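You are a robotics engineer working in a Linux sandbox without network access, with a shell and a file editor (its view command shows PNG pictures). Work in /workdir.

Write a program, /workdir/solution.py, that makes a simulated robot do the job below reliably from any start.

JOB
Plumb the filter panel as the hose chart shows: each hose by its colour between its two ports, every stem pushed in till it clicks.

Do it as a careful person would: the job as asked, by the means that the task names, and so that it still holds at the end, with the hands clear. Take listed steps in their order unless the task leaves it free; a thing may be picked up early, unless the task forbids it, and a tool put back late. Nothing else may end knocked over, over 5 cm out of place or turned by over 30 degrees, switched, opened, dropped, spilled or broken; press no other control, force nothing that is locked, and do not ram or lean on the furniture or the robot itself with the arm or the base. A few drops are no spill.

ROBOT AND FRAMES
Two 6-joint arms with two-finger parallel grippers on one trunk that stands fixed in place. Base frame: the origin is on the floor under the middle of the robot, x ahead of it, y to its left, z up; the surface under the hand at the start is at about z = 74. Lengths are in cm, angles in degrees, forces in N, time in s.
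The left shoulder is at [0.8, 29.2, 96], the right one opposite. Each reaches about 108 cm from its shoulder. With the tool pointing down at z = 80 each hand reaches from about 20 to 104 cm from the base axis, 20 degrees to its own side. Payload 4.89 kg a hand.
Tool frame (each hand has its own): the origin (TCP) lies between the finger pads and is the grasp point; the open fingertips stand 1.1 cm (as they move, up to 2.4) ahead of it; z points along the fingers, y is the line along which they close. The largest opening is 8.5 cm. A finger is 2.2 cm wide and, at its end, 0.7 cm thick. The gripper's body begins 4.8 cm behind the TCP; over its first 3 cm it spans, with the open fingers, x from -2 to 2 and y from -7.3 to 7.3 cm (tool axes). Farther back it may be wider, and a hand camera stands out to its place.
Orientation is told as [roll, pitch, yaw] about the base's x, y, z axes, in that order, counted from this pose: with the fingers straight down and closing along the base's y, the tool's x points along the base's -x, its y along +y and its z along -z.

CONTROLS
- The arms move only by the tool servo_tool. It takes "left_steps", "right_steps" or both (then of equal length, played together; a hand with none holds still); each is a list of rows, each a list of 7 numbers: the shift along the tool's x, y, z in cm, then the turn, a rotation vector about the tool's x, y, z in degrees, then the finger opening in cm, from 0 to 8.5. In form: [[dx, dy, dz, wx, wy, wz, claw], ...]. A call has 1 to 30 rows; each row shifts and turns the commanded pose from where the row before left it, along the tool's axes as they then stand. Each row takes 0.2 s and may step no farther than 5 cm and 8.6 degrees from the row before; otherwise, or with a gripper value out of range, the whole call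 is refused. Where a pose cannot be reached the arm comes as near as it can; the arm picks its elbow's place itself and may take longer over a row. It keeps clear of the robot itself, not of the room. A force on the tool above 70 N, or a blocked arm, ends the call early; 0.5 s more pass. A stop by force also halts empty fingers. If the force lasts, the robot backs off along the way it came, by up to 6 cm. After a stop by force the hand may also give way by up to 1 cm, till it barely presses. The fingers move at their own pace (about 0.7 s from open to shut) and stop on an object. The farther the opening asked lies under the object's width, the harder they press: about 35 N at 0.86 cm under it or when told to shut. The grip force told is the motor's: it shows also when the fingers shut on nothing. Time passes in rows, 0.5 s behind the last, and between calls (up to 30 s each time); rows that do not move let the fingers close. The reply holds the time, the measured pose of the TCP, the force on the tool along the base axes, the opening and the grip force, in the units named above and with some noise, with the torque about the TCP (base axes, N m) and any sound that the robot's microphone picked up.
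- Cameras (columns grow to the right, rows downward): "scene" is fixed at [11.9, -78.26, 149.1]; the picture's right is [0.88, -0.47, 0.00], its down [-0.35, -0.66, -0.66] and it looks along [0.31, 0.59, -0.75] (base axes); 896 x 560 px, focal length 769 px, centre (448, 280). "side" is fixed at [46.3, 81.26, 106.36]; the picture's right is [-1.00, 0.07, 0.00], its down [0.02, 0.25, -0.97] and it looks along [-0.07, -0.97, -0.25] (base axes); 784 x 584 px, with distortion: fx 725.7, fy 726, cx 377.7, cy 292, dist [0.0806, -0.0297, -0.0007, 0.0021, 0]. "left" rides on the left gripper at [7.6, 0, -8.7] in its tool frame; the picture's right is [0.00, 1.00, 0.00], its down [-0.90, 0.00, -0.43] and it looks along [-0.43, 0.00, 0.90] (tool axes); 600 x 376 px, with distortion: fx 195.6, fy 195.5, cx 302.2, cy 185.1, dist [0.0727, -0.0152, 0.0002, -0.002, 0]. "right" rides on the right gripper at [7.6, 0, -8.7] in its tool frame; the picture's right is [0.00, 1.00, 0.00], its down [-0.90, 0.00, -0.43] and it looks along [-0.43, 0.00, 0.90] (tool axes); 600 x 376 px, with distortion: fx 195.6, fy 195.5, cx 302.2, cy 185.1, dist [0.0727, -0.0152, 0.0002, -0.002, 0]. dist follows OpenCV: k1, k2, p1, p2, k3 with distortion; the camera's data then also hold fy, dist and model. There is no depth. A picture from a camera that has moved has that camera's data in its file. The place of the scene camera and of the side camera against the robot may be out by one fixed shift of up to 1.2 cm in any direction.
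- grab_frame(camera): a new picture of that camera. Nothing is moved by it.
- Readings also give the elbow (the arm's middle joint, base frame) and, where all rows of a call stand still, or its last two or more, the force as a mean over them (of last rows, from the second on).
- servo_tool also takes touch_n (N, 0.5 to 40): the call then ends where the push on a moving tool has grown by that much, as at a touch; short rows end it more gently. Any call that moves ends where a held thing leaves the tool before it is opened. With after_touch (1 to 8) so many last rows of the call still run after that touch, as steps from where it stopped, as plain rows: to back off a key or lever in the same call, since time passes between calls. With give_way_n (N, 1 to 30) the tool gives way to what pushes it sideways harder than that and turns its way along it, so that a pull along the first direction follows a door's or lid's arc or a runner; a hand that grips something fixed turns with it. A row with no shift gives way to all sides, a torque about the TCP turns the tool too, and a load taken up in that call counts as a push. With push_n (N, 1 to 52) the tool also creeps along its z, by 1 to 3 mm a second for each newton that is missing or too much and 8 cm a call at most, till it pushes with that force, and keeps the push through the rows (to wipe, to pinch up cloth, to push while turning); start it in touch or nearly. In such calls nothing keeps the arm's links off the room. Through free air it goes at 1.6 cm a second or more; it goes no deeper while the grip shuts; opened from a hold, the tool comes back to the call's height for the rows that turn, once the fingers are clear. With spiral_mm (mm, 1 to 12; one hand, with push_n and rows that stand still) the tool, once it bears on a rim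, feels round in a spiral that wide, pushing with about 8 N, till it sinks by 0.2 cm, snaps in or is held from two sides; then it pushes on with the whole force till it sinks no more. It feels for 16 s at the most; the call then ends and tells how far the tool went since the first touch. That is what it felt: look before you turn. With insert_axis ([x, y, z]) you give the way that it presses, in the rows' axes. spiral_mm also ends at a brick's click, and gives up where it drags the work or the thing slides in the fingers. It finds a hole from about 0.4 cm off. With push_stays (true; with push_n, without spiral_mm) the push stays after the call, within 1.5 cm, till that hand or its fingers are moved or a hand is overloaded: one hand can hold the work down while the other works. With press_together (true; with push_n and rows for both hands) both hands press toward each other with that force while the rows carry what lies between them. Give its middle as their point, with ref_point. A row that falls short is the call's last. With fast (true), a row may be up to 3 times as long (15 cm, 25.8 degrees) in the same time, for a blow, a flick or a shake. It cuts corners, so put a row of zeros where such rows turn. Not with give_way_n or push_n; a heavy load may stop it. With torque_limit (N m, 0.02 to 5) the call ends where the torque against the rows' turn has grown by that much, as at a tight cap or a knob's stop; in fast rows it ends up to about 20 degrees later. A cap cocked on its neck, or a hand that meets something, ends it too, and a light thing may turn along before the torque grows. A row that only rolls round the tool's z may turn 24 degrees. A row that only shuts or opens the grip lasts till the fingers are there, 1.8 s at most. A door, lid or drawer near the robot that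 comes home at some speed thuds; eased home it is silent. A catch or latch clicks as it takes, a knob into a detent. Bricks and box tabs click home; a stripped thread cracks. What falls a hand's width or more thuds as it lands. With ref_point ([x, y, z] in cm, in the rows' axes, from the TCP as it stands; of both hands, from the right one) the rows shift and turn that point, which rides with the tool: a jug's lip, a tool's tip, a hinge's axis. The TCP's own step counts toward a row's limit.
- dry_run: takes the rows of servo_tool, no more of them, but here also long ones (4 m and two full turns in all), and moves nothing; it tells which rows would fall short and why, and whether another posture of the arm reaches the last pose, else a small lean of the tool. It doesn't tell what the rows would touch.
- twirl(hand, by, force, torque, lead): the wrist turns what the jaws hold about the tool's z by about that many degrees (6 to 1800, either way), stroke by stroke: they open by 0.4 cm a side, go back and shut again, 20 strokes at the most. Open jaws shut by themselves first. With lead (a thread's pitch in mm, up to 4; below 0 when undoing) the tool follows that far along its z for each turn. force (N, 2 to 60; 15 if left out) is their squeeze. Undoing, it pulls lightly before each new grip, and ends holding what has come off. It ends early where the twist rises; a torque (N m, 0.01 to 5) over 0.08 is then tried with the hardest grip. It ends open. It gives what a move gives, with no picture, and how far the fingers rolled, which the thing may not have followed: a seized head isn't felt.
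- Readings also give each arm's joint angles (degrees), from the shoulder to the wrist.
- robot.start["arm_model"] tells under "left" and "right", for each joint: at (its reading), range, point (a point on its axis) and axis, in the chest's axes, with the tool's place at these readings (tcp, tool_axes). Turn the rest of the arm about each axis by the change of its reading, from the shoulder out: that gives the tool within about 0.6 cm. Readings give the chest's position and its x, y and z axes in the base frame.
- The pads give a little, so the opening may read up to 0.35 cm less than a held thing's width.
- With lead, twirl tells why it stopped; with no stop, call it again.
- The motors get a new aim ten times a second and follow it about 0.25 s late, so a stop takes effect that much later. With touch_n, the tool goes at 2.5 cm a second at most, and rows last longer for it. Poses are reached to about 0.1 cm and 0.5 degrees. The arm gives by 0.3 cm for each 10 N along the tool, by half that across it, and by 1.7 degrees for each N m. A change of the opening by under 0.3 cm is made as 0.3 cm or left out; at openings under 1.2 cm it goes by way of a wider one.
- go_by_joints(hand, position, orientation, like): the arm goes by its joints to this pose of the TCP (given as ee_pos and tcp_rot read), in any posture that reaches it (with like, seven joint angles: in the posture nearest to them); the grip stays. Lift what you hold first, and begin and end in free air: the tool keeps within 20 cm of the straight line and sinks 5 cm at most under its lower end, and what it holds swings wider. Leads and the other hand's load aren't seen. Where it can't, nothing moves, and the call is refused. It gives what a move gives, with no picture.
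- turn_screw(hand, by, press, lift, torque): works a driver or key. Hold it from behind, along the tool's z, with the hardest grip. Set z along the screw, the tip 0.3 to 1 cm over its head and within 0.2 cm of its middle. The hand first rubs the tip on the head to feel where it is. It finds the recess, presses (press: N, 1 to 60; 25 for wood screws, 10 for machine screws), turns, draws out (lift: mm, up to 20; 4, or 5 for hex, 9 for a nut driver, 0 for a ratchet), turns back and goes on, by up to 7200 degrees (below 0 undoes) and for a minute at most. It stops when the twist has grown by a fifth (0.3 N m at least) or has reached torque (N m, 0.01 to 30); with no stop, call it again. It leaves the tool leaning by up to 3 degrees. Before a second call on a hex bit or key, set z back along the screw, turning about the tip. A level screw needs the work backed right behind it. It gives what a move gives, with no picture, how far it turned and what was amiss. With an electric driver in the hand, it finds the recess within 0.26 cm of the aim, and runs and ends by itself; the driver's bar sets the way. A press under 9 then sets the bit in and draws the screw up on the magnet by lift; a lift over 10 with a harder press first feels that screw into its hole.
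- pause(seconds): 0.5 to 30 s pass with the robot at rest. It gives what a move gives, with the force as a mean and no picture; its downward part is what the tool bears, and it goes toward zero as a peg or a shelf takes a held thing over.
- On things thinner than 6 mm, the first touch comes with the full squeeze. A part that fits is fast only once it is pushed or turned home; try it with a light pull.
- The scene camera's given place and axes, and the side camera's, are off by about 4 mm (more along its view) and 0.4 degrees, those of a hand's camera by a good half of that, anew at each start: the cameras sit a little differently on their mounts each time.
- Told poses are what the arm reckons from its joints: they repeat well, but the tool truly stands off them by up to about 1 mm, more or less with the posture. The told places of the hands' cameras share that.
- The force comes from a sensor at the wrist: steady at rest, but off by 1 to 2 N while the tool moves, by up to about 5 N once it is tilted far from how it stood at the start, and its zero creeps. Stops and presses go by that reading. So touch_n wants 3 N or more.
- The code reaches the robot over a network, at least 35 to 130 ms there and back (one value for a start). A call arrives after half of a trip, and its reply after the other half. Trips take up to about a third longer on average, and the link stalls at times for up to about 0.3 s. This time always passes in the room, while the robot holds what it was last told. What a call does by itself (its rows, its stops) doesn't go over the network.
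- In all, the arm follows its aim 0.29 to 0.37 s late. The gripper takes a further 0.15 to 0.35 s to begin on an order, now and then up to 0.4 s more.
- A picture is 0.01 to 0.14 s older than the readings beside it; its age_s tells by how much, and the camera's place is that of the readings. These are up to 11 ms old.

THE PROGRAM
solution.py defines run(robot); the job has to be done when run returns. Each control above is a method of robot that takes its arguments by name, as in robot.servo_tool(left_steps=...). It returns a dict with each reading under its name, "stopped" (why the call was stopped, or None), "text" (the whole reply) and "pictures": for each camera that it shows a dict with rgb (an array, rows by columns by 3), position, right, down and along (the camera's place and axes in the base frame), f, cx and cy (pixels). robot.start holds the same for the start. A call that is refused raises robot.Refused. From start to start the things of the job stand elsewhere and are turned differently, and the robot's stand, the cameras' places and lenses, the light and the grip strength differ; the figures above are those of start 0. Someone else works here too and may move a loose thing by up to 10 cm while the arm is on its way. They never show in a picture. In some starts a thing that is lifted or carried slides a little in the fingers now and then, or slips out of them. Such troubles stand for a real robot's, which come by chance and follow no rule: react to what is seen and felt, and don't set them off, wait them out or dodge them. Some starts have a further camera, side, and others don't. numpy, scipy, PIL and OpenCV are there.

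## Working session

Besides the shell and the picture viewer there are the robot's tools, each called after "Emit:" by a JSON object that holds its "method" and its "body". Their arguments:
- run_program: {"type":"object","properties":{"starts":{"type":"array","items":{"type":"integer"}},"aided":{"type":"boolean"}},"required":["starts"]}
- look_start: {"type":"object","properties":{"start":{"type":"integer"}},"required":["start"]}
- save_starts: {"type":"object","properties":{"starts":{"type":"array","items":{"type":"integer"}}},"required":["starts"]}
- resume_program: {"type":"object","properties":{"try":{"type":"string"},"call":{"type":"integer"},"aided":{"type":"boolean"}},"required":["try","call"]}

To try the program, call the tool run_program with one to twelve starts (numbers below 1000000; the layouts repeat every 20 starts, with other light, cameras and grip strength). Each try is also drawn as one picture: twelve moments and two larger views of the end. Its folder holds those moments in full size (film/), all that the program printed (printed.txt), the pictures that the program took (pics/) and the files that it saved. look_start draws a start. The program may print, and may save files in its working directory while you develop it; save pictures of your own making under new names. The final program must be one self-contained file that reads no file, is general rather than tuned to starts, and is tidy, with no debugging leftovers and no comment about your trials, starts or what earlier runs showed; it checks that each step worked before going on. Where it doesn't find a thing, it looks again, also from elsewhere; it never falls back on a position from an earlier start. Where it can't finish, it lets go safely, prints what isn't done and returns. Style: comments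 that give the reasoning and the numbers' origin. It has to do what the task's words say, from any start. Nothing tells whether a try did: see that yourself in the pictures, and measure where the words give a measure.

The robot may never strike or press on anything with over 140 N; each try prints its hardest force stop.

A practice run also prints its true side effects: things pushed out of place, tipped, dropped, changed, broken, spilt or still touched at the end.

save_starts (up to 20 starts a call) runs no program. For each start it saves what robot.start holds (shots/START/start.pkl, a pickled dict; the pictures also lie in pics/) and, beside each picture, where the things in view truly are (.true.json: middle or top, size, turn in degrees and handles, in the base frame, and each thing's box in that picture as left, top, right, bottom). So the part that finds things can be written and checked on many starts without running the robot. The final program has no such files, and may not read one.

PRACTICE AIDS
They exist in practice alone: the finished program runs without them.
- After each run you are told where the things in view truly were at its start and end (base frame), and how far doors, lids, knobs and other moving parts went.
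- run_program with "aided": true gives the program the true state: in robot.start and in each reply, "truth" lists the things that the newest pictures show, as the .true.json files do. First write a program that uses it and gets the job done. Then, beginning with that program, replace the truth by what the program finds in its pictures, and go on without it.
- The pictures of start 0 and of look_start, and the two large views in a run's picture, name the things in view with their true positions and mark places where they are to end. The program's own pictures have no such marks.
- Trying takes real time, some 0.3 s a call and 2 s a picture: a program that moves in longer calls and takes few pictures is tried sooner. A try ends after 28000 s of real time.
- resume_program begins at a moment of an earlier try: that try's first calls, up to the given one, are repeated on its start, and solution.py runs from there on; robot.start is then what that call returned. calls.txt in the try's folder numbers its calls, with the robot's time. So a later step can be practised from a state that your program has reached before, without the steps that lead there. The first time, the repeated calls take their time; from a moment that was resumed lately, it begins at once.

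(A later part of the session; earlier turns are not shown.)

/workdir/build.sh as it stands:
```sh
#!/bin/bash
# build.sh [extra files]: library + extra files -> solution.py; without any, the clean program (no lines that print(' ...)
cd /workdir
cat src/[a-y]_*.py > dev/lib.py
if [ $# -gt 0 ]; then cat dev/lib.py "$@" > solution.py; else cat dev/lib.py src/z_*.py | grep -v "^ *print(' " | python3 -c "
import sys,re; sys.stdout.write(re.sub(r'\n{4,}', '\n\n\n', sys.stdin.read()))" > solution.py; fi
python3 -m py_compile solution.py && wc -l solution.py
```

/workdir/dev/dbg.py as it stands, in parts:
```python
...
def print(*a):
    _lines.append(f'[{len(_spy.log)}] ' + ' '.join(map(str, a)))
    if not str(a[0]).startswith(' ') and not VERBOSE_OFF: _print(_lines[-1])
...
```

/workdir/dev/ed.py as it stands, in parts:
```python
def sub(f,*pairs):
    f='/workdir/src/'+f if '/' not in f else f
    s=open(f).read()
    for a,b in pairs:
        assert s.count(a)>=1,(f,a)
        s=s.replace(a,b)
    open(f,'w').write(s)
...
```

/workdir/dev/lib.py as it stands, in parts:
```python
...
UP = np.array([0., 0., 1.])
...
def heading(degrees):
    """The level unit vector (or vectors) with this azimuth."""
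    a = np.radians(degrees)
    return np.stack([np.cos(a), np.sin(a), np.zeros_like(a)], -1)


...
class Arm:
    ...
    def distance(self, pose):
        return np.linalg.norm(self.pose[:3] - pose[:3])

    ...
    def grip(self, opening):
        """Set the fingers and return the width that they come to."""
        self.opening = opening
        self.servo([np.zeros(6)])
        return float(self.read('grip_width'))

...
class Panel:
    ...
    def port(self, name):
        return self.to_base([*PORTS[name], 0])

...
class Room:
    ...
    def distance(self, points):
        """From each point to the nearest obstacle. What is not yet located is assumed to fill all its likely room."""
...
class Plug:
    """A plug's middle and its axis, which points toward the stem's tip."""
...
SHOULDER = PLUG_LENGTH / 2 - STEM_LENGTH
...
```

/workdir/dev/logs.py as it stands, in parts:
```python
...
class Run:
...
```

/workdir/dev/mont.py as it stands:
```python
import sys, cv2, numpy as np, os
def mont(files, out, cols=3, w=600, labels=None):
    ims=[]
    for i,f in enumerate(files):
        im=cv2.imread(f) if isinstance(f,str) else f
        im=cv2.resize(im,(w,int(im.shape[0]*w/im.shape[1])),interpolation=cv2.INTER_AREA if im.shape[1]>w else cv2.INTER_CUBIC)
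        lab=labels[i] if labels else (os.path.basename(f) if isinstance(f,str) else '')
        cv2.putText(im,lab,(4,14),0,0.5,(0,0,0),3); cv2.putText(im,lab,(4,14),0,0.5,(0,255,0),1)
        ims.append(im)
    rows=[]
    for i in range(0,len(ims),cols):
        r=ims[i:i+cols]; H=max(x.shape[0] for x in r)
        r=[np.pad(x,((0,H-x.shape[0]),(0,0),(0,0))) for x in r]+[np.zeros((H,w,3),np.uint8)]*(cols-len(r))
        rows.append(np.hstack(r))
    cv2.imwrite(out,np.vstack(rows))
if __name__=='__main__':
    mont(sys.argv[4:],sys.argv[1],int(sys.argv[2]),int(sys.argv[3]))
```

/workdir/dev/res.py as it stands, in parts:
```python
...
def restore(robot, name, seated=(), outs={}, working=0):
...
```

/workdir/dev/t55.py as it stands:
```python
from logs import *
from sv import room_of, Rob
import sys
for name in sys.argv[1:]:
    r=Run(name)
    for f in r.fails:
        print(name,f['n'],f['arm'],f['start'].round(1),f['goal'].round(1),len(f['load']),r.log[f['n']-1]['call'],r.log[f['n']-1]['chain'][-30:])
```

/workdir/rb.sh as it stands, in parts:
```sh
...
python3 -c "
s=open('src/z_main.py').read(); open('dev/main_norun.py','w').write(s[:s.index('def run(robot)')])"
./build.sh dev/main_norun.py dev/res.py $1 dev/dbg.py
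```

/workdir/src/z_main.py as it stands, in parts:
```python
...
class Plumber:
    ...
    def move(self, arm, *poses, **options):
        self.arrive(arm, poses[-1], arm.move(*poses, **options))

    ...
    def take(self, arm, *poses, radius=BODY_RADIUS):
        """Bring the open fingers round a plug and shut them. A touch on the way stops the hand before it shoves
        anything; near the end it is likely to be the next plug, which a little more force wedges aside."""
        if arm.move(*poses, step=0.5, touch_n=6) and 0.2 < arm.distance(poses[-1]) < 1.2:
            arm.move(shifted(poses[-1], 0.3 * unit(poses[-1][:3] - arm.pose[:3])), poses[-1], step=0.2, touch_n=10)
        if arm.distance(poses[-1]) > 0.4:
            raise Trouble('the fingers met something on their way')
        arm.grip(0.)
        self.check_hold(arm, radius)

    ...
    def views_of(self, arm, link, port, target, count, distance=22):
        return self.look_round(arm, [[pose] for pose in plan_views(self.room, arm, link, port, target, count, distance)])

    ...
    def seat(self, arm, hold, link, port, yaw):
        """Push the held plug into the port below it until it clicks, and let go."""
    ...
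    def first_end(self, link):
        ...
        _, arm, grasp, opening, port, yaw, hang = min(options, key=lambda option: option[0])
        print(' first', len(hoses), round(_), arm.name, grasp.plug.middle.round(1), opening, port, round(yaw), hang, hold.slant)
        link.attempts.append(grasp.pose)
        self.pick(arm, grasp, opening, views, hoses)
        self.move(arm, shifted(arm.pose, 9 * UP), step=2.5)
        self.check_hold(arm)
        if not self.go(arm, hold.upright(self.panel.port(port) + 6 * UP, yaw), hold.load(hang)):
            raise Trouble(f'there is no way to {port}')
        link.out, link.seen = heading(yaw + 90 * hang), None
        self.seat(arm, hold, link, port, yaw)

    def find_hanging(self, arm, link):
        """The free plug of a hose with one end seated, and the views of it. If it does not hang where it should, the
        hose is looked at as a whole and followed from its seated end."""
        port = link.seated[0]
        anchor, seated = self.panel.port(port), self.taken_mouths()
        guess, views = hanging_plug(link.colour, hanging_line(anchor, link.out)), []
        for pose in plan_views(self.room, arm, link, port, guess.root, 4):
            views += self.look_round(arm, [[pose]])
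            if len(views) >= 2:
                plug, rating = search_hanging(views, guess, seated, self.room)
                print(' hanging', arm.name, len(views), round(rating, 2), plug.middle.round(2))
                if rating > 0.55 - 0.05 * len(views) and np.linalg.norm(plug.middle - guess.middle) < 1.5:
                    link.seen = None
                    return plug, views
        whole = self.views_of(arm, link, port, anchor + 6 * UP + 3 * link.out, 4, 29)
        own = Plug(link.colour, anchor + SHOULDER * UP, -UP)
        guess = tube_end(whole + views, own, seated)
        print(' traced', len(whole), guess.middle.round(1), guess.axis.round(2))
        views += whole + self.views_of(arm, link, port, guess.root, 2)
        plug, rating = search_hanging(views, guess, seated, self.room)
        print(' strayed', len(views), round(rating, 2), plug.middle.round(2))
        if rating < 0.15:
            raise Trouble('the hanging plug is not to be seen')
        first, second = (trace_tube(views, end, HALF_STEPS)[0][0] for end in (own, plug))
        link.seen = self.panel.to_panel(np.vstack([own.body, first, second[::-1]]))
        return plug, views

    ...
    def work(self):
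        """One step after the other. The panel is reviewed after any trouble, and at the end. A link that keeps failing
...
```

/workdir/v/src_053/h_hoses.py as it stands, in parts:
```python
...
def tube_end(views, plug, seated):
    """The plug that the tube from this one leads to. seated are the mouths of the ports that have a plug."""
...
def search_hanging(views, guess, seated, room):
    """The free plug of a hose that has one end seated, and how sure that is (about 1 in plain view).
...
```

```bash
cd /workdir/dev && python3 logs.py 054_start101 336 342; python3 logs.py 054_start101 365 371;  python3 logs.py 054_start101 394 415; python3 t55.py 054_start101; python3 - <<'EOF'
from logs import *
r=Run('054_start101'); print({k:r.P.port(k).round(1) for k in ('CARBON OUT','SEDIMENT OUT','PUMP OUT','PUMP IN')})
es=[e for e in r.pics if e['n'] in (332,335,338,367,396,412,415)]
print([(e['n'],e['chain'][-22:]) for e in es])
mont([e['file'] for e in es[:6]],'../v/a.png',3,600,[str(e['n']) for e in es[:6]])
EOF
```

```text
337 second_end/go l 29  t=545.7 [ 42.62   8.4   85.89  -1.8  -48.4  -29.8 ] F [-0. -0. -1.] w 3.01  
338 second_end/look 375_left.png [([60.7, 6.5, 81.7], 1), ([50.5, 14.0, 81.7], 1), ([59.8, 0.5, 81.7], 1), ([49.6, 8.0, 81.7], 2), ([47.6, 5.1, 79.8], 11), ([48.8, 2.1, 81.7], 1)]
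339 second_end/take l 12 {'touch_n': 6} t=550.3 [ 45.94   6.24  82.14  -5.1  -49.1  -27.7 ] F [-1.  1. -1.] w 3.01  ): the force on the tool changed by as much as was asked; the commanded pose now l
340 second_end/take l 7 {'touch_n': 10} t=551.6 [ 46.04   6.14  82.21  -5.1  -49.2  -27.7 ] F [-1. -0. -1.] w 2.94  : the force on the tool changed by as much as was asked; the commanded pose now li
341 recover/grip l 1  t=552.5 [ 46.04   6.15  82.22  -5.1  -49.2  -27.7 ] F [-1.  0. -1.] w 2.94  
342 recover l 3  t=553.8 [ 44.16   7.46  87.13  -5.2  -49.2  -27.7 ] F [ 0.  1. -1.] w 3.01  
366 second_end/go l 15  t=585.5 [ 44.28   9.07  86.93 -14.2  -35.5  -28.2 ] F [-0.  1. -2.] w 3.01  
367 second_end/look 406_left.png [([60.7, 6.5, 81.7], 1), ([50.5, 14.0, 81.7], 1), ([59.8, 0.5, 81.7], 1), ([49.6, 8.0, 81.7], 2), ([47.6, 5.1, 79.7], 11), ([48.8, 2.1, 81.7], 1)]
368 second_end/take l 12 {'touch_n': 6} t=590.1 [ 46.26   6.37  82.74  -8.8  -35.4  -31.8 ] F [-0.  1. -0.] w 3.01  ): the force on the tool changed by as much as was asked; the commanded pose now l
369 second_end/take l 7 {'touch_n': 10} t=591.4 [ 46.27   6.38  82.75  -8.9  -35.4  -31.8 ] F [-0.  1.  0.] w 3.01  : the force on the tool changed by as much as was asked; the commanded pose now li
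370 recover/grip l 1  t=592.3 [ 46.27   6.38  82.75  -8.9  -35.4  -31.8 ] F [-1.  1. -0.] w 3.01  
371 recover l 3  t=593.6 [ 45.06   7.67  88.09  -9.   -35.5  -31.8 ] F [ 0.  1. -2.] w 3.01  
395 second_end/go l 19  t=626.2 [ 43.45   9.52  85.78   1.2  -49.3  -47.6 ] F [ 0.  1. -2.] w 3.01  
396 second_end/look 436_left.png [([60.7, 6.5, 81.7], 1), ([50.5, 14.0, 81.7], 1), ([59.8, 0.5, 81.7], 1), ([49.6, 8.0, 81.7], 2), ([47.6, 5.0, 79.8], 11), ([48.8, 2.1, 81.7], 1)]
397 second_end/take l 13 {'touch_n': 6} t=630.8 [ 45.98   6.84  82.62  -0.4  -50.3  -47.4 ] F [-3.  1.  0.] w 2.94  ): the force on the tool changed by as much as was asked; the commanded pose now l
398 second_end/take l 10 {'touch_n': 10} t=632.2 [ 46.     6.83  82.62  -0.4  -50.4  -47.2 ] F [-2.  0. -1.] w 2.94  : the force on the tool changed by as much as was asked; the commanded pose now li
399 recover/grip l 1  t=633.1 [ 46.01   6.85  82.66  -1.5  -50.7  -46.5 ] F [-4.  1. -2.] w 2.94  
400 recover l 3  t=634.4 [ 44.5    8.63  87.51  -1.4  -50.7  -46.4 ] F [-0.  0. -2.] w 3.01  
401 recover/grip l 1  t=639.7 [ 44.5    8.62  87.49  -1.5  -50.6  -46.4 ] F [-0.  0. -2.] w 3.01  
402 recover l 3  t=641.0 [ 42.95  10.35  92.39  -1.5  -50.7  -46.4 ] F [-0.  1. -2.] w 3.01  
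403 second_end/grip l 1  t=642.1 [ 42.97  10.35  92.41  -1.5  -50.6  -46.4 ] F [-0.  1. -2.] w 3.01  
411 second_end/go l 22  t=658.7 [ 42.55   7.85  86.26  -8.5  -44.8  -17.4 ] F [-1.  1. -1.] w 3.01  
412 second_end/look 453_left.png [([60.7, 6.5, 81.7], 1), ([50.5, 14.0, 81.7], 1), ([59.8, 0.5, 81.7], 1), ([49.7, 8.0, 81.7], 2), ([47.6, 5.0, 79.8], 11), ([48.8, 2.1, 81.7], 1)]
413 second_end/take l 12 {'touch_n': 6} t=663.2 [ 46.2    5.86  82.23  -8.4  -44.8  -17.5 ] F [-1.  1. -0.] w 3.01  ): the force on the tool changed by as much as was asked; the commanded pose now l
414 second_end/take/grip l 1  t=664.7 [ 46.2    5.87  82.23  -8.4  -44.8  -17.5 ] F [-1.  1. -1.] w 1.41  
415 econd_end/take/check_hold/look 456_left.png [([60.7, 6.5, 81.7], 1), ([50.5, 14.0, 81.7], 1), ([59.8, 0.5, 81.7], 1), ([49.7, 8.0, 81.7], 2), ([47.6, 5.0, 79.8], 11), ([48.8, 2.1, 81.7], 1)]
054_start101 400 left [ 44.5   8.6  87.5  -1.4 -50.7 -46.4] [ 60.2  -4.6 105.5   0.    8.    0. ] 0 servo_tool recover
054_start101 400 left [ 44.5   8.6  87.5  -1.4 -50.7 -46.4] [ 54.5  -4.6 106.4   0.   -5.    0. ] 0 servo_tool recover
054_start101 400 left [ 44.5   8.6  87.5  -1.4 -50.7 -46.4] [ 60.2  -4.6 110.5   0.    8.    0. ] 0 servo_tool recover
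054_start101 400 left [ 44.5   8.6  87.5  -1.4 -50.7 -46.4] [ 53.4  -4.6 111.2   0.   -5.    0. ] 0 servo_tool recover
054_start101 400 left [ 44.5   8.6  87.5  -1.4 -50.7 -46.4] [ 60.6   0.  105.5   0.    8.    0. ] 0 servo_tool recover
054_start101 400 left [ 44.5   8.6  87.5  -1.4 -50.7 -46.4] [ 55.    0.  106.4   0.   -5.    0. ] 0 servo_tool recover
054_start101 400 left [ 44.5   8.6  87.5  -1.4 -50.7 -46.4] [ 60.7   0.  110.5   0.    8.    0. ] 0 servo_tool recover
054_start101 400 left [ 44.5   8.6  87.5  -1.4 -50.7 -46.4] [ 53.9   0.  111.2   0.   -5.    0. ] 0 servo_tool recover
054_start101 400 left [ 44.5   8.6  87.5  -1.4 -50.7 -46.4] [ 72.6   0.  105.5   0.    8.    0. ] 0 servo_tool recover
054_start101 400 left [ 44.5   8.6  87.5  -1.4 -50.7 -46.4] [ 67.    0.  106.4   0.   -5.    0. ] 0 servo_tool recover
054_start101 400 left [ 44.5   8.6  87.5  -1.4 -50.7 -46.4] [ 65.9   0.  111.2   0.   -5.    0. ] 0 servo_tool recover
054_start101 400 left [ 44.5   8.6  87.5  -1.4 -50.7 -46.4] [ 54.6  12.  105.5   0.    8.    0. ] 0 servo_tool recover
054_start101 400 left [ 44.5   8.6  87.5  -1.4 -50.7 -46.4] [ 49.   12.  106.4   0.   -5.    0. ] 0 servo_tool recover
054_start101 400 left [ 44.5   8.6  87.5  -1.4 -50.7 -46.4] [ 54.7  12.  110.5   0.    8.    0. ] 0 servo_tool recover
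054_start101 400 left [ 44.5   8.6  87.5  -1.4 -50.7 -46.4] [ 47.9  12.  111.2   0.   -5.    0. ] 0 servo_tool recover
054_start101 400 left [ 44.5   8.6  87.5  -1.4 -50.7 -46.4] [ 54.6 -12.  105.5   0.    8.    0. ] 0 servo_tool recover
054_start101 400 left [ 44.5   8.6  87.5  -1.4 -50.7 -46.4] [ 49.  -12.  106.4   0.   -5.    0. ] 0 servo_tool recover
054_start101 400 left [ 44.5   8.6  87.5  -1.4 -50.7 -46.4] [ 54.7 -12.  110.5   0.    8.    0. ] 0 servo_tool recover
054_start101 400 left [ 44.5   8.6  87.5  -1.4 -50.7 -46.4] [ 47.9 -12.  111.2   0.   -5.    0. ] 0 servo_tool recover
054_start101 400 left [ 44.5   8.6  87.5  -1.4 -50.7 -46.4] [ 78.6  12.  105.5   0.    8.    0. ] 0 servo_tool recover
054_start101 400 left [ 44.5   8.6  87.5  -1.4 -50.7 -46.4] [ 73.   12.  106.4   0.   -5.    0. ] 0 servo_tool recover
054_start101 400 left [ 44.5   8.6  87.5  -1.4 -50.7 -46.4] [ 71.9  12.  111.2   0.   -5.    0. ] 0 servo_tool recover
{'CARBON OUT': array([48.7,  2.2, 81.2]), 'SEDIMENT OUT': array([49.5,  8.1, 81.2]), 'PUMP OUT': array([47.9, -3.7, 81.2]), 'PUMP IN': array([59. , -5.2, 81.2])}
[(332, 'anging/look_round/look'), (335, 'anging/look_round/look'), (338, 'second_end/look'), (367, 'second_end/look'), (396, 'second_end/look'), (412, 'second_end/look'), (415, 'd/take/check_hold/look')]
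```

View /workdir/v/a.png

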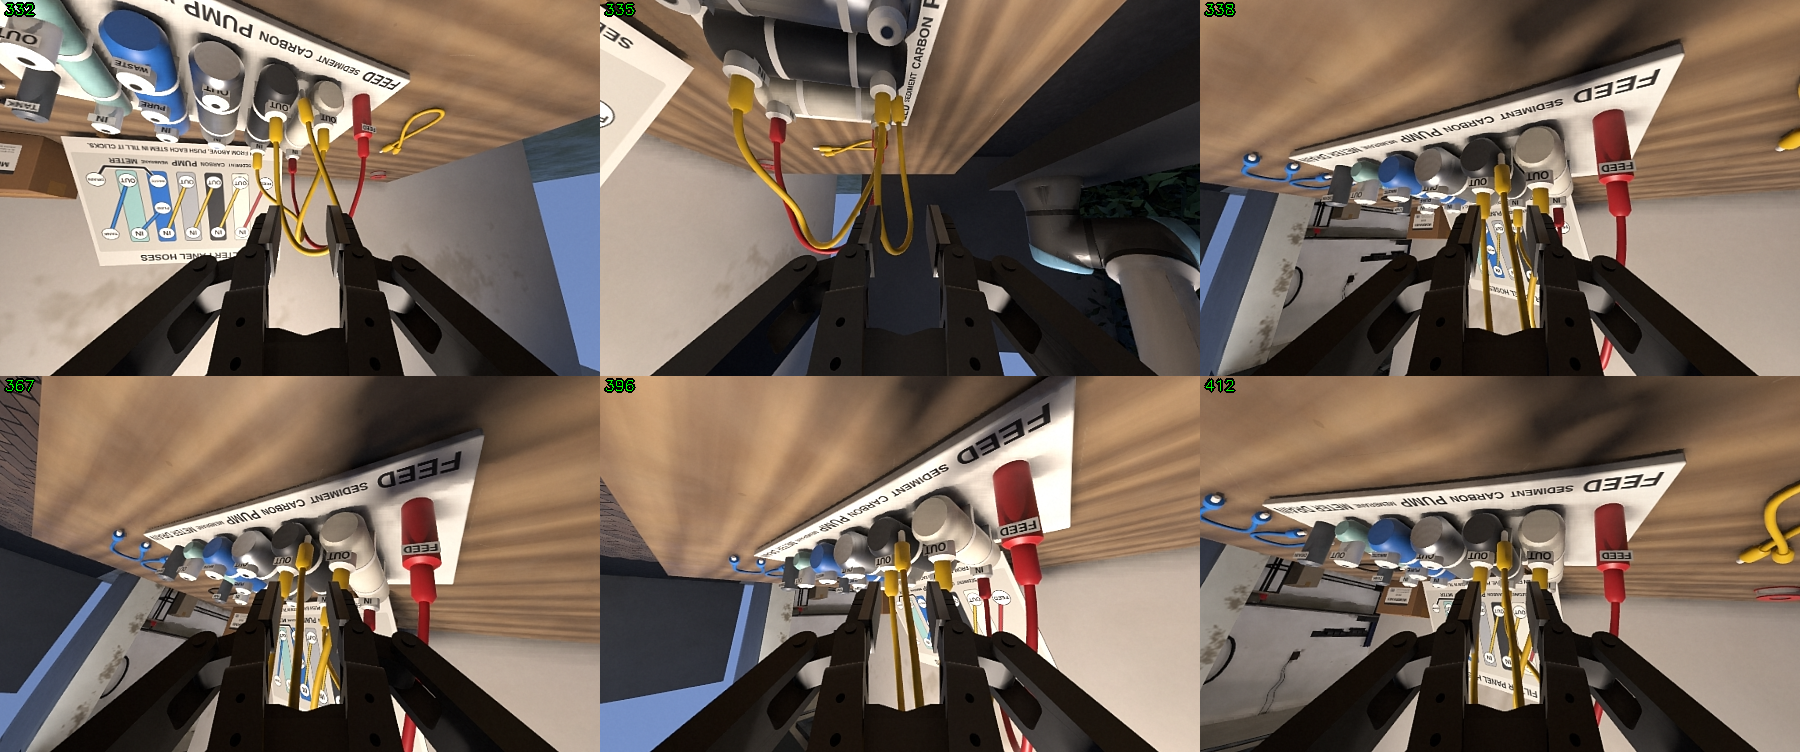

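```bash
cd /workdir && for f in runs/04[2-9]*/lines.txt runs/05[0-4]*/lines.txt; do a=$(grep -c " strayed" $f); b=$(grep -c "met something" $f); c=$(grep -c " rehang" $f); d=$(grep -c "Not done" $f); e=$(grep -c " shift " $f); g=$(grep -c " spread " $f); [ $((a+b+c+d+e+g)) -gt 0 ] && echo "$f strayed $a met $b rehang $c notdone $d shifts $e spreads $g"; done | sed 's/runs.//; s/.lines.txt//'; ls runs/04[2-9]*/lines.txt runs/05[0-4]*/lines.txt | wc -l; cat dev/faults.py
```

```text
042_start27 strayed 0 met 0 rehang 1 notdone 1 shifts 1 spreads 0
042_start32 strayed 0 met 0 rehang 0 notdone 0 shifts 1 spreads 0
042_start35 strayed 0 met 0 rehang 0 notdone 0 shifts 0 spreads 1
042_start36 strayed 0 met 0 rehang 0 notdone 0 shifts 1 spreads 0
043_start27 strayed 1 met 0 rehang 0 notdone 0 shifts 0 spreads 0
044_start27 strayed 4 met 0 rehang 4 notdone 0 shifts 0 spreads 0
045_start7 strayed 4 met 0 rehang 4 notdone 0 shifts 0 spreads 0
046_start7 strayed 6 met 4 rehang 1 notdone 0 shifts 0 spreads 0
047_start27 strayed 6 met 0 rehang 3 notdone 0 shifts 0 spreads 0
048_start41 strayed 0 met 0 rehang 0 notdone 0 shifts 4 spreads 0
048_start42 strayed 0 met 0 rehang 0 notdone 0 shifts 1 spreads 1
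048_start44 strayed 1 met 0 rehang 0 notdone 0 shifts 9 spreads 0
048_start45 strayed 0 met 0 rehang 0 notdone 0 shifts 2 spreads 0
048_start47 strayed 1 met 0 rehang 0 notdone 0 shifts 1 spreads 0
048_start67 strayed 2 met 1 rehang 0 notdone 0 shifts 1 spreads 0
050_start50 strayed 0 met 0 rehang 0 notdone 0 shifts 1 spreads 1
050_start55 strayed 0 met 0 rehang 0 notdone 0 shifts 0 spreads 1
050_start59 strayed 0 met 2 rehang 0 notdone 0 shifts 0 spreads 0
051_start60 strayed 1 met 0 rehang 0 notdone 0 shifts 2 spreads 1
051_start66 strayed 1 met 0 rehang 1 notdone 0 shifts 18 spreads 5
051_start69 strayed 1 met 0 rehang 0 notdone 0 shifts 1 spreads 0
051_start71 strayed 0 met 0 rehang 0 notdone 0 shifts 2 spreads 1
051_start73 strayed 0 met 1 rehang 0 notdone 1 shifts 3 spreads 0
051_start75 strayed 2 met 3 rehang 0 notdone 0 shifts 8 spreads 2
053_start80 strayed 0 met 0 rehang 1 notdone 0 shifts 0 spreads 0
053_start81 strayed 0 met 1 rehang 0 notdone 0 shifts 4 spreads 0
053_start84 strayed 0 met 0 rehang 0 notdone 0 shifts 1 spreads 2
053_start87 strayed 8 met 1 rehang 5 notdone 1 shifts 2 spreads 0
053_start90 strayed 0 met 0 rehang 0 notdone 0 shifts 2 spreads 3
053_start92 strayed 0 met 0 rehang 0 notdone 0 shifts 1 spreads 0
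053_start95 strayed 0 met 0 rehang 0 notdone 0 shifts 0 spreads 1
053_start96 strayed 0 met 0 rehang 0 notdone 0 shifts 2 spreads 0
054_start100 strayed 0 met 0 rehang 1 notdone 0 shifts 0 spreads 0
054_start101 strayed 0 met 3 rehang 0 notdone 0 shifts 4 spreads 1
054_start104 strayed 9 met 0 rehang 4 notdone 1 shifts 8 spreads 2
054_start107 strayed 1 met 0 rehang 0 notdone 0 shifts 1 spreads 0
054_start115 strayed 0 met 0 rehang 0 notdone 0 shifts 0 spreads 1
054_start127 strayed 1 met 0 rehang 0 notdone 0 shifts 1 spreads 0
054_start87 strayed 1 met 0 rehang 0 notdone 0 shifts 1 spreads 0
51

# development only: drops and off-centre grasps of my own making
import zlib
_F = {}
def _plan():
    if not _F:
        rnd = np.random.default_rng(zlib.crc32(_spy.r.start['pictures']['scene']['rgb'].tobytes()))
        _F.update(rnd=rnd, first=0, second=0, takes=0, drop1=set(rnd.choice(np.arange(1, 9), 2, replace=False)), drop2={int(rnd.integers(1, 8))},
                  slides=set(rnd.choice(np.arange(1, 17), 4, replace=False)))
    return _F
_servo = Arm.servo
def servo(self, rows, **options):
    F = _plan(); names = []; f = sys._getframe(1)
    while f: names.append(f.f_code.co_name); f = f.f_back
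    kind = None
    if self.opening == 0 and len(rows) >= 8 and 'seat' not in names and 'recover' not in names:
        if 'first_end' in names and 'go' in names and 'make_ready' not in names and F.get('armed'): kind = 'first'
        elif 'second_end' in names and 'rehang' not in names and F.get('armed'): kind = 'second'
    if kind:
        F['armed'] = False; F[kind] += 1
        if F[kind] in F['drop1' if kind == 'first' else 'drop2']:
            k = int(F['rnd'].integers(0, len(rows) - 3)); steps = self.steps(rows)
            for row in steps[f'{self.name}_steps'][k:k + 6]: row[6] = 4.
            print('FAULT drop', kind, k, len(rows))
            self.reading = self.robot.servo_tool(**steps, **options)
            self.sounds += f" {self.reading.get('heard') or ''}"
            return self.reading['stopped']
    return _servo(self, rows, **options)
Arm.servo = servo
_take = Plumber.take
def take(self, arm, *poses, radius=BODY_RADIUS):
    F = _plan(); who = sys._getframe(1).f_code.co_name
    if radius == BODY_RADIUS:
        F['takes'] += 1; F['armed'] = True
        if F['takes'] in F['slides']:
            A = tool_axes(poses[-1][3:]); hold = Hold(); u = F['rnd'].uniform(-1, 1, 3)
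            by = A @ (0.7 * u[0] * hold.axis + (0.45 * u[1] if who == 'second_end' else 0.1 * abs(u[1])) * hold.side)
            turn = A @ Rotation.from_euler('y', 7 * u[2], degrees=True).as_matrix()
            poses = [pose_with(PAD_CORNER, point_of(p, PAD_CORNER) + by, tool_angles(turn)) for p in poses]
            print('FAULT slide', who, u.round(2))
    return _take(self, arm, *poses, radius=radius)
Plumber.take = take
```

```bash
cd /workdir/dev && python3 sv.py 054_start104:370 054_start104:403 054_start104:436 054_start104:469 054_start104:536 054_start104:568 054_start104:592 054_start104:624 054_start104:656 054_start104:688 054_start104:748 054_start104:772 | cut -c1-250
```

```text
054_start104:370 [('blue', 0.93, [[48.6, -33.8, 74.8], [45.3, -36.4, 74.8]]), ('blue', 0.93, [[60.1, -33.7, 74.8], [61.9, -34.0, 74.7]]), ('black', 0.66, [[71.5, -33.6, 74.7], [67.8, -32.2, 74.7]])]
054_start104:403 [('blue', 0.93, [[48.5, -33.9, 74.8], [45.3, -36.4, 74.8]]), ('blue', 0.95, [[45.3, -40.9, 74.8], [52.4, -36.7, 74.8]]), ('black', 0.67, [[71.5, -33.6, 74.7], [67.8, -32.2, 74.7]])]
054_start104:436 [('blue', 0.91, [[48.4, -34.0, 74.8], [45.3, -36.4, 74.8]]), ('blue', 0.88, [[59.8, -40.8, 74.7], [54.2, -41.4, 75.1]]), ('black', 0.66, [[71.6, -33.6, 74.6], [67.8, -32.2, 74.7]])]
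054_start104:469 [('blue', 0.95, [[48.4, -34.0, 74.8], [45.3, -36.4, 74.8]]), ('blue', 0.94, [[64.6, -37.8, 74.8], [67.9, -40.2, 74.8]]), ('black', 0.61, [[71.6, -33.7, 74.6], [68.4, -32.5, 74.7]])]
054_start104:536 [('blue', 0.93, [[64.6, -37.8, 74.8], [67.9, -40.2, 74.7]]), ('black', 0.59, [[71.5, -33.7, 74.7], [68.4, -32.5, 74.7]])]
054_start104:568 [('blue', 0.89, [[57.7, -31.6, 74.8], [59.1, -32.3, 74.8]]), ('black', 0.71, [[72.3, -31.9, 74.7], [68.8, -31.3, 74.7]]), ('blue', 0.87, [[58.1, -31.6, 75.9]])]
054_start104:592 [('blue', 0.91, [[48.6, -33.4, 74.8], [49.6, -31.0, 74.8]]), ('black', 0.73, [[72.3, -31.9, 74.7], [68.8, -31.4, 74.7]])]
054_start104:624 [('blue', 0.85, [[47.3, -34.3, 74.7], [49.2, -36.1, 74.9]]), ('black', 0.72, [[72.3, -31.9, 74.7], [68.8, -31.4, 74.7]])]
054_start104:656 [('blue', 0.8, [[47.4, -34.2, 74.8], [48.9, -36.0, 74.9]]), ('black', 0.72, [[72.3, -31.9, 74.7], [68.8, -31.4, 74.7]])]
054_start104:688 [('black', 0.73, [[72.3, -31.9, 74.7], [68.8, -31.4, 74.7]]), ('blue', 0.77, [[47.9, -34.3, 74.8], [46.4, -35.2, 75.2]])]
054_start104:748 [('blue', 0.8, [[47.8, -34.3, 74.8], [46.1, -35.1, 74.8]]), ('black', 0.72, [[72.2, -31.9, 74.7], [68.8, -31.4, 74.7]])]
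054_start104:772 [('blue', 0.87, [[46.5, -34.9, 74.8], [51.4, -35.8, 74.8]]), ('black', 0.73, [[72.3, -31.9, 74.7], [68.8, -31.4, 74.7]])]
```

View /workdir/v/a.png

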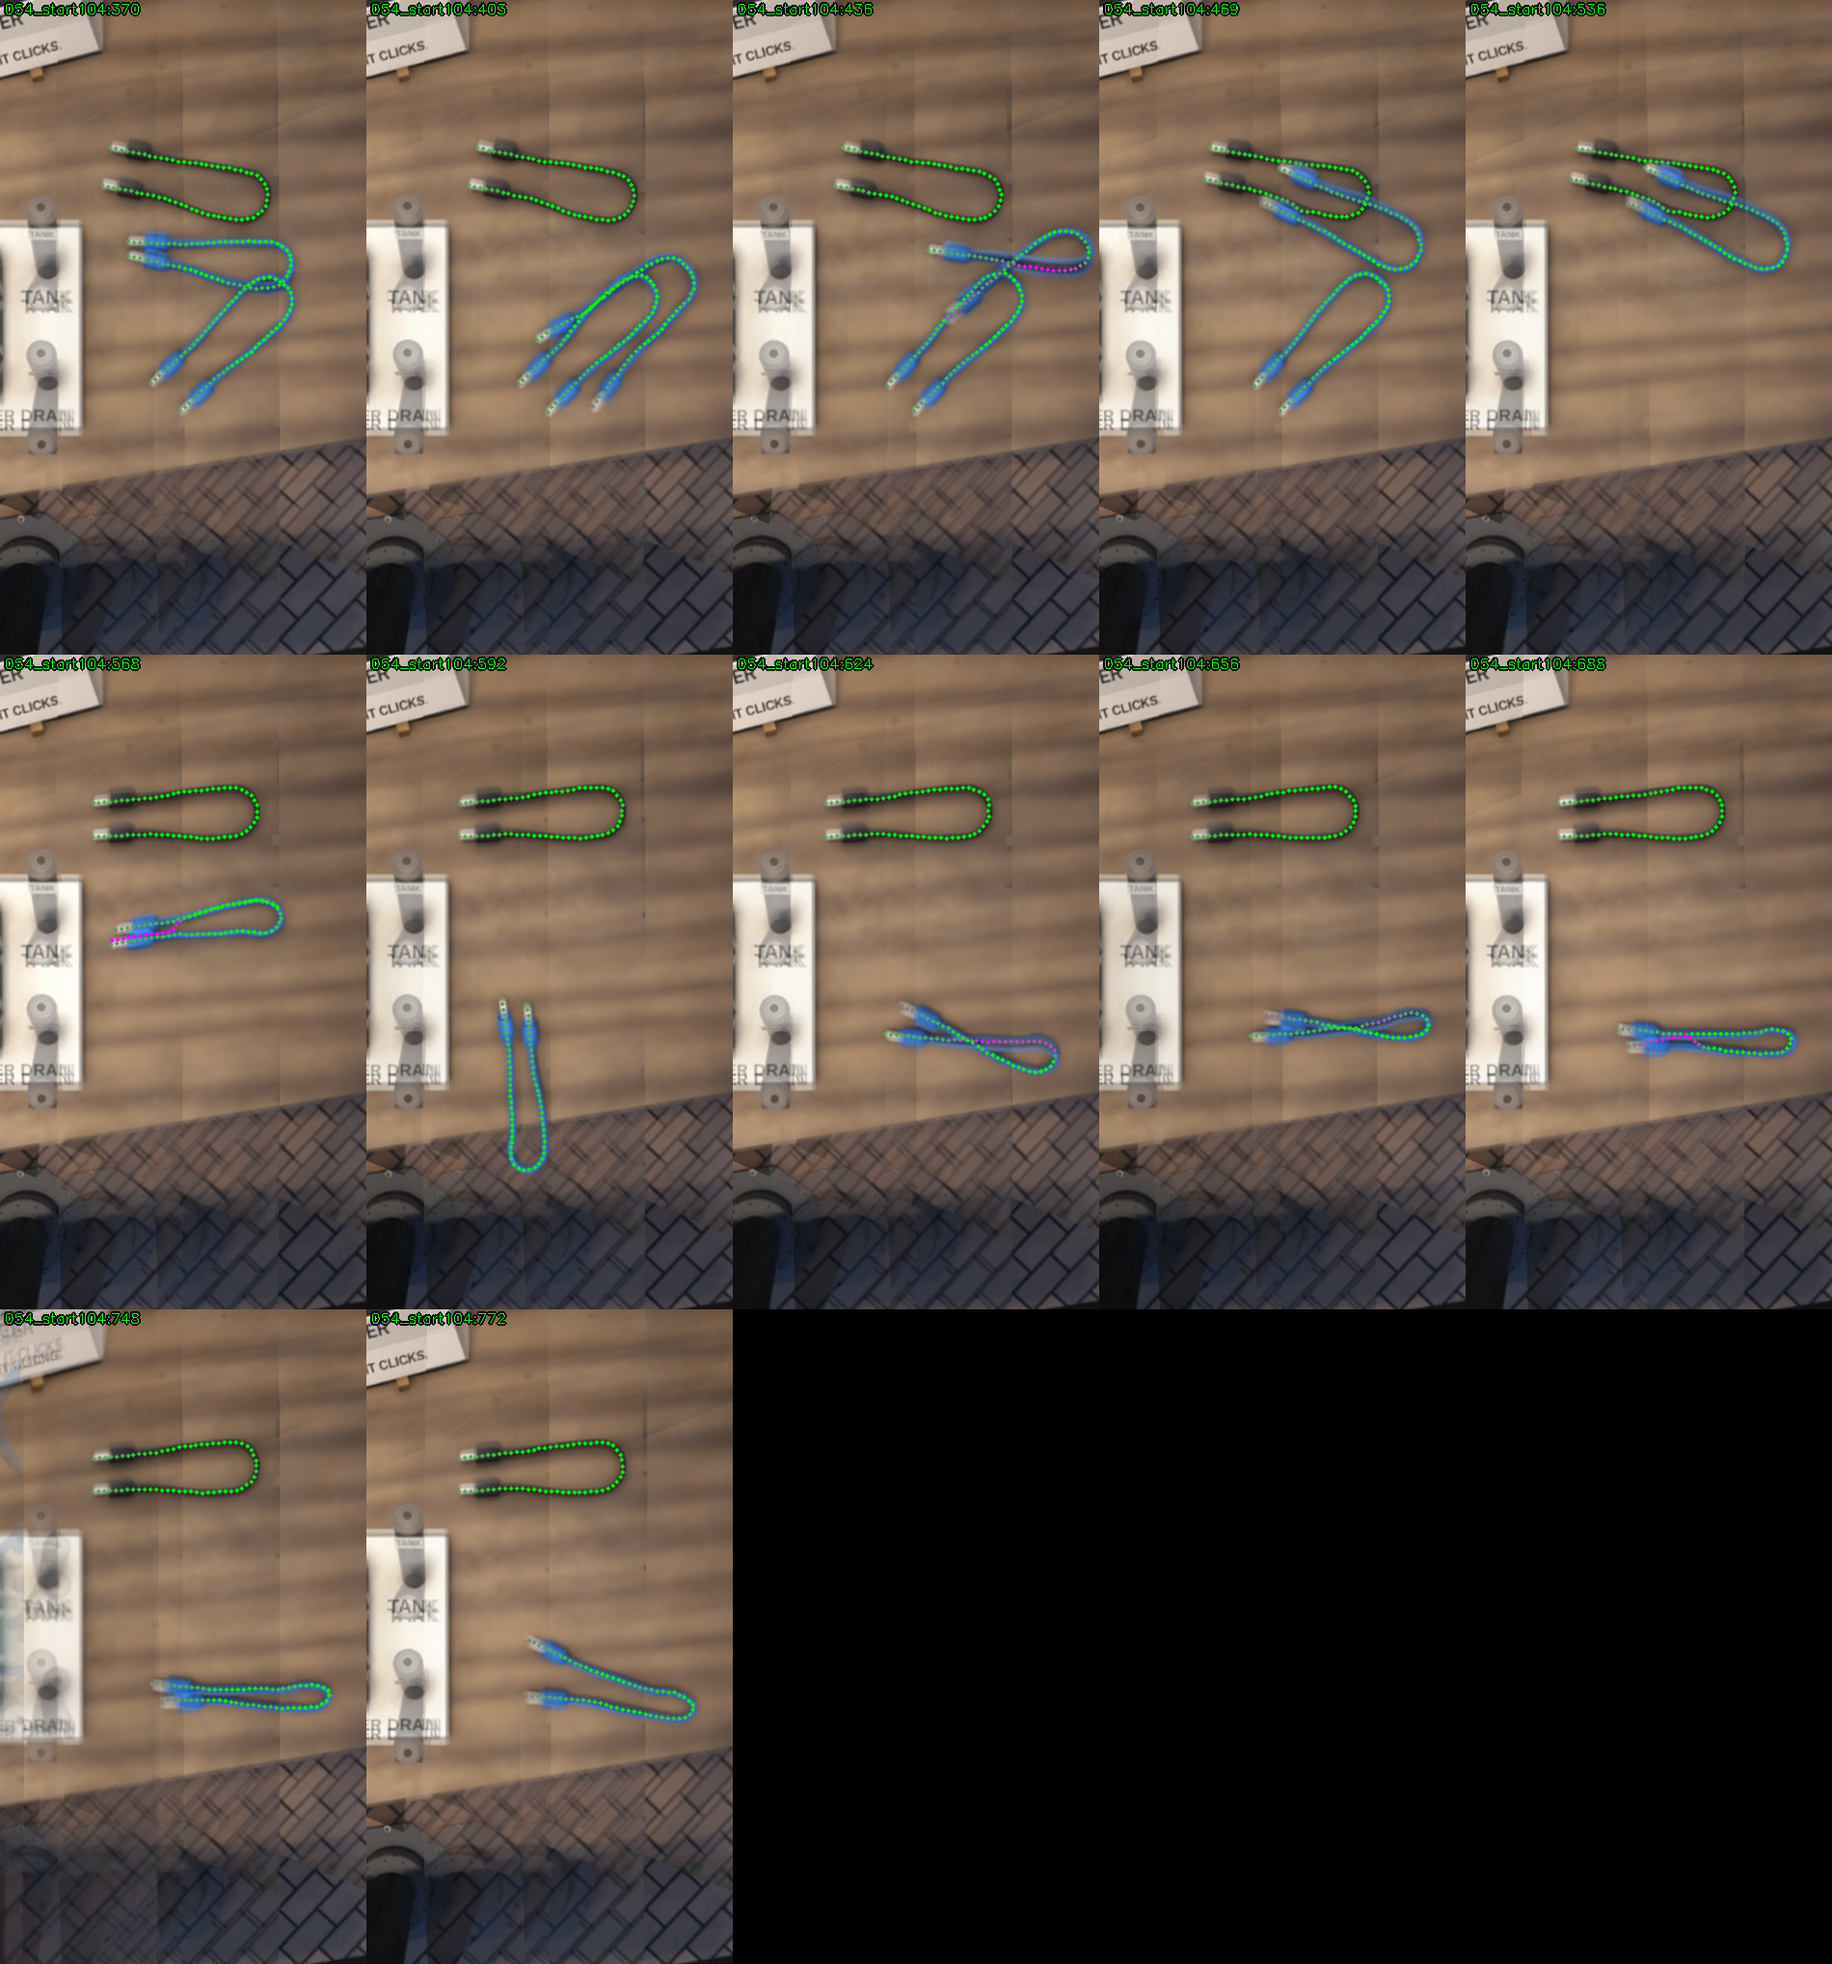

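```bash
cd /workdir && python3 - <<'EOF'
import sys; sys.path.insert(0,'dev')
from ed import sub
sub('src/z_main.py',
('''        anything; near the end it is likely to be the next plug, which a little more force wedges aside."""
        if arm.move(*poses, step=0.5, touch_n=6) and 0.2 < arm.distance(poses[-1]) < 1.2:
''','''        anything. Near the end it is likely to be a post, which narrower fingers pass, or the next plug, which a little
        more force wedges aside."""
        if arm.move(*poses, step=0.5, touch_n=6) and 0.2 < arm.distance(poses[-1]) < 1.2:
            arm.grip(2 * radius + 0.6)
'''),
('''        link.out, link.seen = heading(yaw + 90 * hang), None
        self.seat(arm, hold, link, port, yaw)
''','''        link.out, link.seen = heading(yaw + 90 * hang), None
        self.seat(arm, hold, link, port, yaw)
        link.failures = 0
'''),
('''If it does not hang where it should, the
        hose is looked at as a whole and followed from its seated end."""''','''If it does not hang where it should, there
        are two leads to look into: the likeliest plug near that place, and where the tube from the seated end goes."""'''),
('''        whole = self.views_of(arm, link, port, anchor + 6 * UP + 3 * link.out, 4, 29)
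        own = Plug(link.colour, anchor + SHOULDER * UP, -UP)
        guess = tube_end(whole + views, own, seated)
        print(' traced', len(whole), guess.middle.round(1), guess.axis.round(2))
        views += whole + self.views_of(arm, link, port, guess.root, 2)
        plug, rating = search_hanging(views, guess, seated, self.room)
''','''        views += self.views_of(arm, link, port, anchor + 6 * UP + 3 * link.out, 4, 29)
        own = Plug(link.colour, anchor + SHOULDER * UP, -UP)
        leads = [search_hanging(views, guess, seated, self.room)[0], tube_end(views, own, seated)]
        print(' leads', [lead.middle.round(1) for lead in leads])
        if np.linalg.norm(leads[0].middle - leads[1].middle) < 1.5:
            leads.pop()
        views += [view for lead in leads for view in self.views_of(arm, link, port, lead.root, 2)]
        plug, rating = max((search_hanging(views, lead, seated, self.room) for lead in leads), key=lambda found: found[1])
'''))
EOF
cat rb.sh dev/x2.py dev/res.py; grep -n "def search_hanging" -A3 src/h_hoses.py | head -3
```

```text
#!/bin/bash
# rb.sh experiment.py : build for resume_program
cd /workdir
python3 -c "
s=open('src/z_main.py').read(); open('dev/main_norun.py','w').write(s[:s.index('def run(robot)')])"
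./build.sh dev/main_norun.py dev/res.py $1 dev/dbg.py
def run(robot):
    p = restore(robot, '042_start27', [0,1,2,'MEMBRANE IN'], {3: -45}, 0)
    p.links = p.links[:4]; p.work()


import pickle
def restore(robot, name, seated=(), outs={}, working=0):
    d = pickle.load(open(f'/workdir/runs/{name}/log.pkl', 'rb'))
    class R:
        start = d['start']; Refused = robot.Refused
        def __getattr__(s, k): return getattr(robot, k)
    p = Plumber(R())
    p.room.panel, p.room.chart = Panel(d['panel']), d['chart']
    rep = robot.pause(seconds=0.5)
    for a in p.arms:
        a.mount = d['mounts'][a.name]; a.reading = rep; a.opening = 0. if a.read('gripper_force') > 5 else min(8.5, float(a.read('grip_width')))
    p.links = [Link(*l) for l in [('red', 'FEED', 'SEDIMENT IN'), ('yellow', 'SEDIMENT OUT', 'CARBON IN'), ('yellow', 'CARBON OUT', 'PUMP IN'),
        ('yellow', 'PUMP OUT', 'MEMBRANE IN'), ('blue', 'PURE', 'METER IN'), ('blue', 'METER OUT', 'TANK'), ('black', 'WASTE', 'DRAIN')]]
    for k in seated:
        if isinstance(k, int): p.links[k].seated = list(p.links[k].ports)
        else: next(l for l in p.links if k in l.ports).seated.append(k)
    for k, v in outs.items(): p.links[k].out = heading(float(v))
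    p.working = p.arms[working]; p.note_hoses()
    return p
132:def search_hanging(views, guess, seated, room):
133-    """The free plug of a hose that has one end seated, and how sure that is (about 1 in plain view).
134-
```

```bash
cd /workdir && cat > dev/x2.py <<'EOF'
def run(robot):
    p = restore(robot, '054_start104', [0,1,2,3,4,'TANK'], {5: 156}, 1)
    p.links = p.links[:6]; p.work()
EOF
./rb.sh dev/x2.py; sed -n 795,799p runs/054_start104/calls.txt | cut -c1-120;  sed -n 837,841p runs/054_start104/calls.txt | cut -c1-120
```

```text
1926 solution.py
795 1311.1 s servo_tool
796 1312.7 s servo_tool
797 1314.5 s servo_tool
798 1315.8 s servo_tool
799 1316.0 s dry_run
837 1392.7 s servo_tool
838 1394.1 s servo_tool
839 1395.5 s servo_tool
840 1397.1 s servo_tool
841 1397.3 s dry_run
```

Emit:
{"method": "resume_program", "body": {"try": "054_start104", "call": 797, "aided": true}}

```text
start 104: the program ran to its end; ended at 1449 s after 72 calls; force stops 0; side effects: none; picture: runs/055_start104/film.png
truly, at the start (base frame, cm): red hose middle [40.9, 27.9, 74.4]; red hose plug middle [45.4, 19.9, 74.7], turned 47.0 degrees; red hose plug middle [48.0, 22.2, 74.7], turned -146.0 degrees; yellow hose middle [65.9, 20.1, 75.1]; yellow hose plug middle [60.8, 12.0, 76.2], turned -178.0 degrees; yellow hose plug middle [56.2, 18.7, 74.7], turned 105.0 degrees; yellow hose middle [68.6, 32.4, 74.4]; yellow hose plug middle [62.6, 25.7, 74.7], turned 147.0 degrees; yellow hose plug middle [65.0, 24.2, 74.7], turned -38.0 degrees; yellow hose middle [81.9, 28.5, 74.5]; yellow hose plug middle [80.6, 18.6, 74.8], turned -107.0 degrees; yellow hose plug middle [73.0, 24.0, 74.8], turned -138.0 degrees; blue hose middle [52.0, -42.5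, 74.4]; blue hose plug middle [45.3, -36.4, 74.7], turned 34.0 degrees; blue hose plug middle [48.7, -33.8, 74.7], turned 35.0 degrees; blue hose middle [58.6, -42.4, 74.6]
truly, at the end (base frame, cm): red hose middle [59.6, 9.9, 90.3]; red hose plug middle [64.9, 6.5, 81.7], turned 53.0 degrees; red hose plug middle [54.8, 14.1, 81.7], turned 66.0 degrees; yellow hose middle [59.0, -1.2, 89.4]; yellow hose plug middle [53.0, 2.3, 81.7], turned 45.0 degrees; yellow hose plug middle [63.1, -5.3, 81.7], turned 156.0 degrees; yellow hose middle [57.3, -6.6, 89.7]; yellow hose plug middle [62.2, -11.3, 81.7], turned -146.0 degrees; yellow hose plug middle [52.1, -3.7, 81.7], turned 114.0 degrees; yellow hose middle [58.9, 5.3, 89.7]; yellow hose plug middle [53.9, 8.2, 81.7], turned -57.0 degrees; yellow hose plug middle [64.0, 0.6, 81.7], turned 33.0 degrees; blue hose middle [59.5, -13.1, 89.9]; blue hose plug middle [56.7, -10.5, 81.7], turned -68.0 degrees; blue hose plug middle [61.3, -17.2, 81.7], turned 48.0 degrees; blue hose middle [56.5, -17.6, 87.9]
real 148
```

Emit:
{"method": "resume_program", "body": {"try": "054_start104", "call": 839, "aided": true}}

```text
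start 104: the program ran to its end; ended at 1538 s after 76 calls; force stops 0; side effects: none; picture: runs/056_start104/film.png
truly, at the start (base frame, cm): red hose middle [40.9, 27.9, 74.4]; red hose plug middle [45.4, 19.9, 74.7], turned 47.0 degrees; red hose plug middle [48.0, 22.2, 74.7], turned -146.0 degrees; yellow hose middle [65.9, 20.1, 75.1]; yellow hose plug middle [60.8, 12.0, 76.2], turned -178.0 degrees; yellow hose plug middle [56.2, 18.7, 74.7], turned 105.0 degrees; yellow hose middle [68.6, 32.4, 74.4]; yellow hose plug middle [62.6, 25.7, 74.7], turned 147.0 degrees; yellow hose plug middle [65.0, 24.2, 74.7], turned -38.0 degrees; yellow hose middle [81.9, 28.5, 74.5]; yellow hose plug middle [80.6, 18.6, 74.8], turned -107.0 degrees; yellow hose plug middle [73.0, 24.0, 74.8], turned -138.0 degrees; blue hose middle [52.0, -42.5, 74.4]; blue hose plug middle [45.3, -36.4, 74.7], turned 34.0 degrees; blue hose plug middle [48.7, -33.8, 74.7], turned 35.0 degrees; blue hose middle [58.6, -42.4, 74.6]
truly, at the end (base frame, cm): red hose middle [59.6, 9.9, 90.3]; red hose plug middle [64.9, 6.5, 81.7], turned 53.0 degrees; red hose plug middle [54.8, 14.1, 81.7], turned 66.0 degrees; yellow hose middle [59.0, -1.2, 89.4]; yellow hose plug middle [53.0, 2.3, 81.7], turned 45.0 degrees; yellow hose plug middle [63.1, -5.3, 81.7], turned 156.0 degrees; yellow hose middle [57.3, -6.6, 89.7]; yellow hose plug middle [62.2, -11.3, 81.7], turned -146.0 degrees; yellow hose plug middle [52.1, -3.7, 81.7], turned 114.0 degrees; yellow hose middle [58.9, 5.3, 89.7]; yellow hose plug middle [53.9, 8.2, 81.7], turned -57.0 degrees; yellow hose plug middle [64.0, 0.6, 81.7], turned 33.0 degrees; blue hose middle [59.5, -13.1, 89.9];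 blue hose plug middle [56.7, -10.5, 81.7], turned -68.0 degrees; blue hose plug middle [61.3, -17.2, 81.7], turned 48.0 degrees; blue hose middle [55.6, -18.3, 89.8]
real 156
```

```bash
cd /workdir && for r in 055 056; do grep -v "review\|cands\|   panel\|lean" runs/${r}_start104/lines.txt | cut -c1-130; echo; done; cd dev; python3 - <<'EOF'
from logs import *
fs=[]
for n in ('055','056'):
    r=Run(n+'_start104'); fs+=[e['file'] for e in r.pics[-3:]]
mont(fs,'../v/a.png',3,600)
EOF
```

```text
[1]  ## blue hose METER OUT - TANK True 1316
[8]  hanging right 2 0.36 [ 58.92 -16.4   79.66]
[11]  hanging right 3 0.46 [ 62.23 -22.42  80.35]
[14]  hanging right 4 0.42 [ 62.22 -22.52  80.43]
[28]  leads [array([ 62.2, -22.6,  80.4]), array([ 62.2, -22.3,  80.9])]
[34]  strayed 10 0.67 [ 62.21 -22.56  80.46]
[34]  second 24 (array([ -1., -25., 164.]), np.float64(14.999999999999998))
[38]  final [ 62.21 -22.58  80.45] [ 0.19 -0.02 -0.98]
[45]    rim [-0.09 36.  ] [ 0. -0.  1.]
[45]    seen -0.01
[46]     tap 0.0 0.0 -0.03
[47]     tap -0.19 0.0 -0.02
[48]     tap 0.19 0.0 -0.24
[49]    feel [ 0.21  0.1  -1.01] ): it sank and bears again, or i
[55]    push [ 0.    0.04 -1.86] snap
[57]  ## None False 1432
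[60]    found 0.78 [57.58 -4.51 81.25 -8.62]

[1]  ## blue hose METER OUT - TANK True 1397
[8]  hanging right 2 0.54 [ 61.91 -25.98  84.01]
[12]  hanging right 3 0.48 [ 62.25 -25.77  83.9 ]
[16]  hanging right 4 0.48 [ 62.3  -25.77  83.83]
[30]  leads [array([ 62.3, -25.8,  83.8]), array([ 46.4, -25.8, 107. ])]
[42]  strayed 12 0.74 [ 62.35 -25.78  83.75]
[42]  second 5 (array([ -3., -23., 130.]), np.float64(14.999999999999982))
[46]  final [ 62.31 -25.79  83.77] [ 0.17 -0.14 -0.98]
[53]    rim [-0.21 36.  ] [-0. -0.  1.]
[53]    seen -0.28
[54]     tap 0.0 0.0 -0.46
[55]    feel [ 0.02  0.02 -1.13] ): it sank and bears again, or i
[59]    push [ 0.01  0.04 -1.63] snap
[61]  ## None False 1521
[64]    found 0.78 [57.58 -4.54 81.25 -8.56]
```

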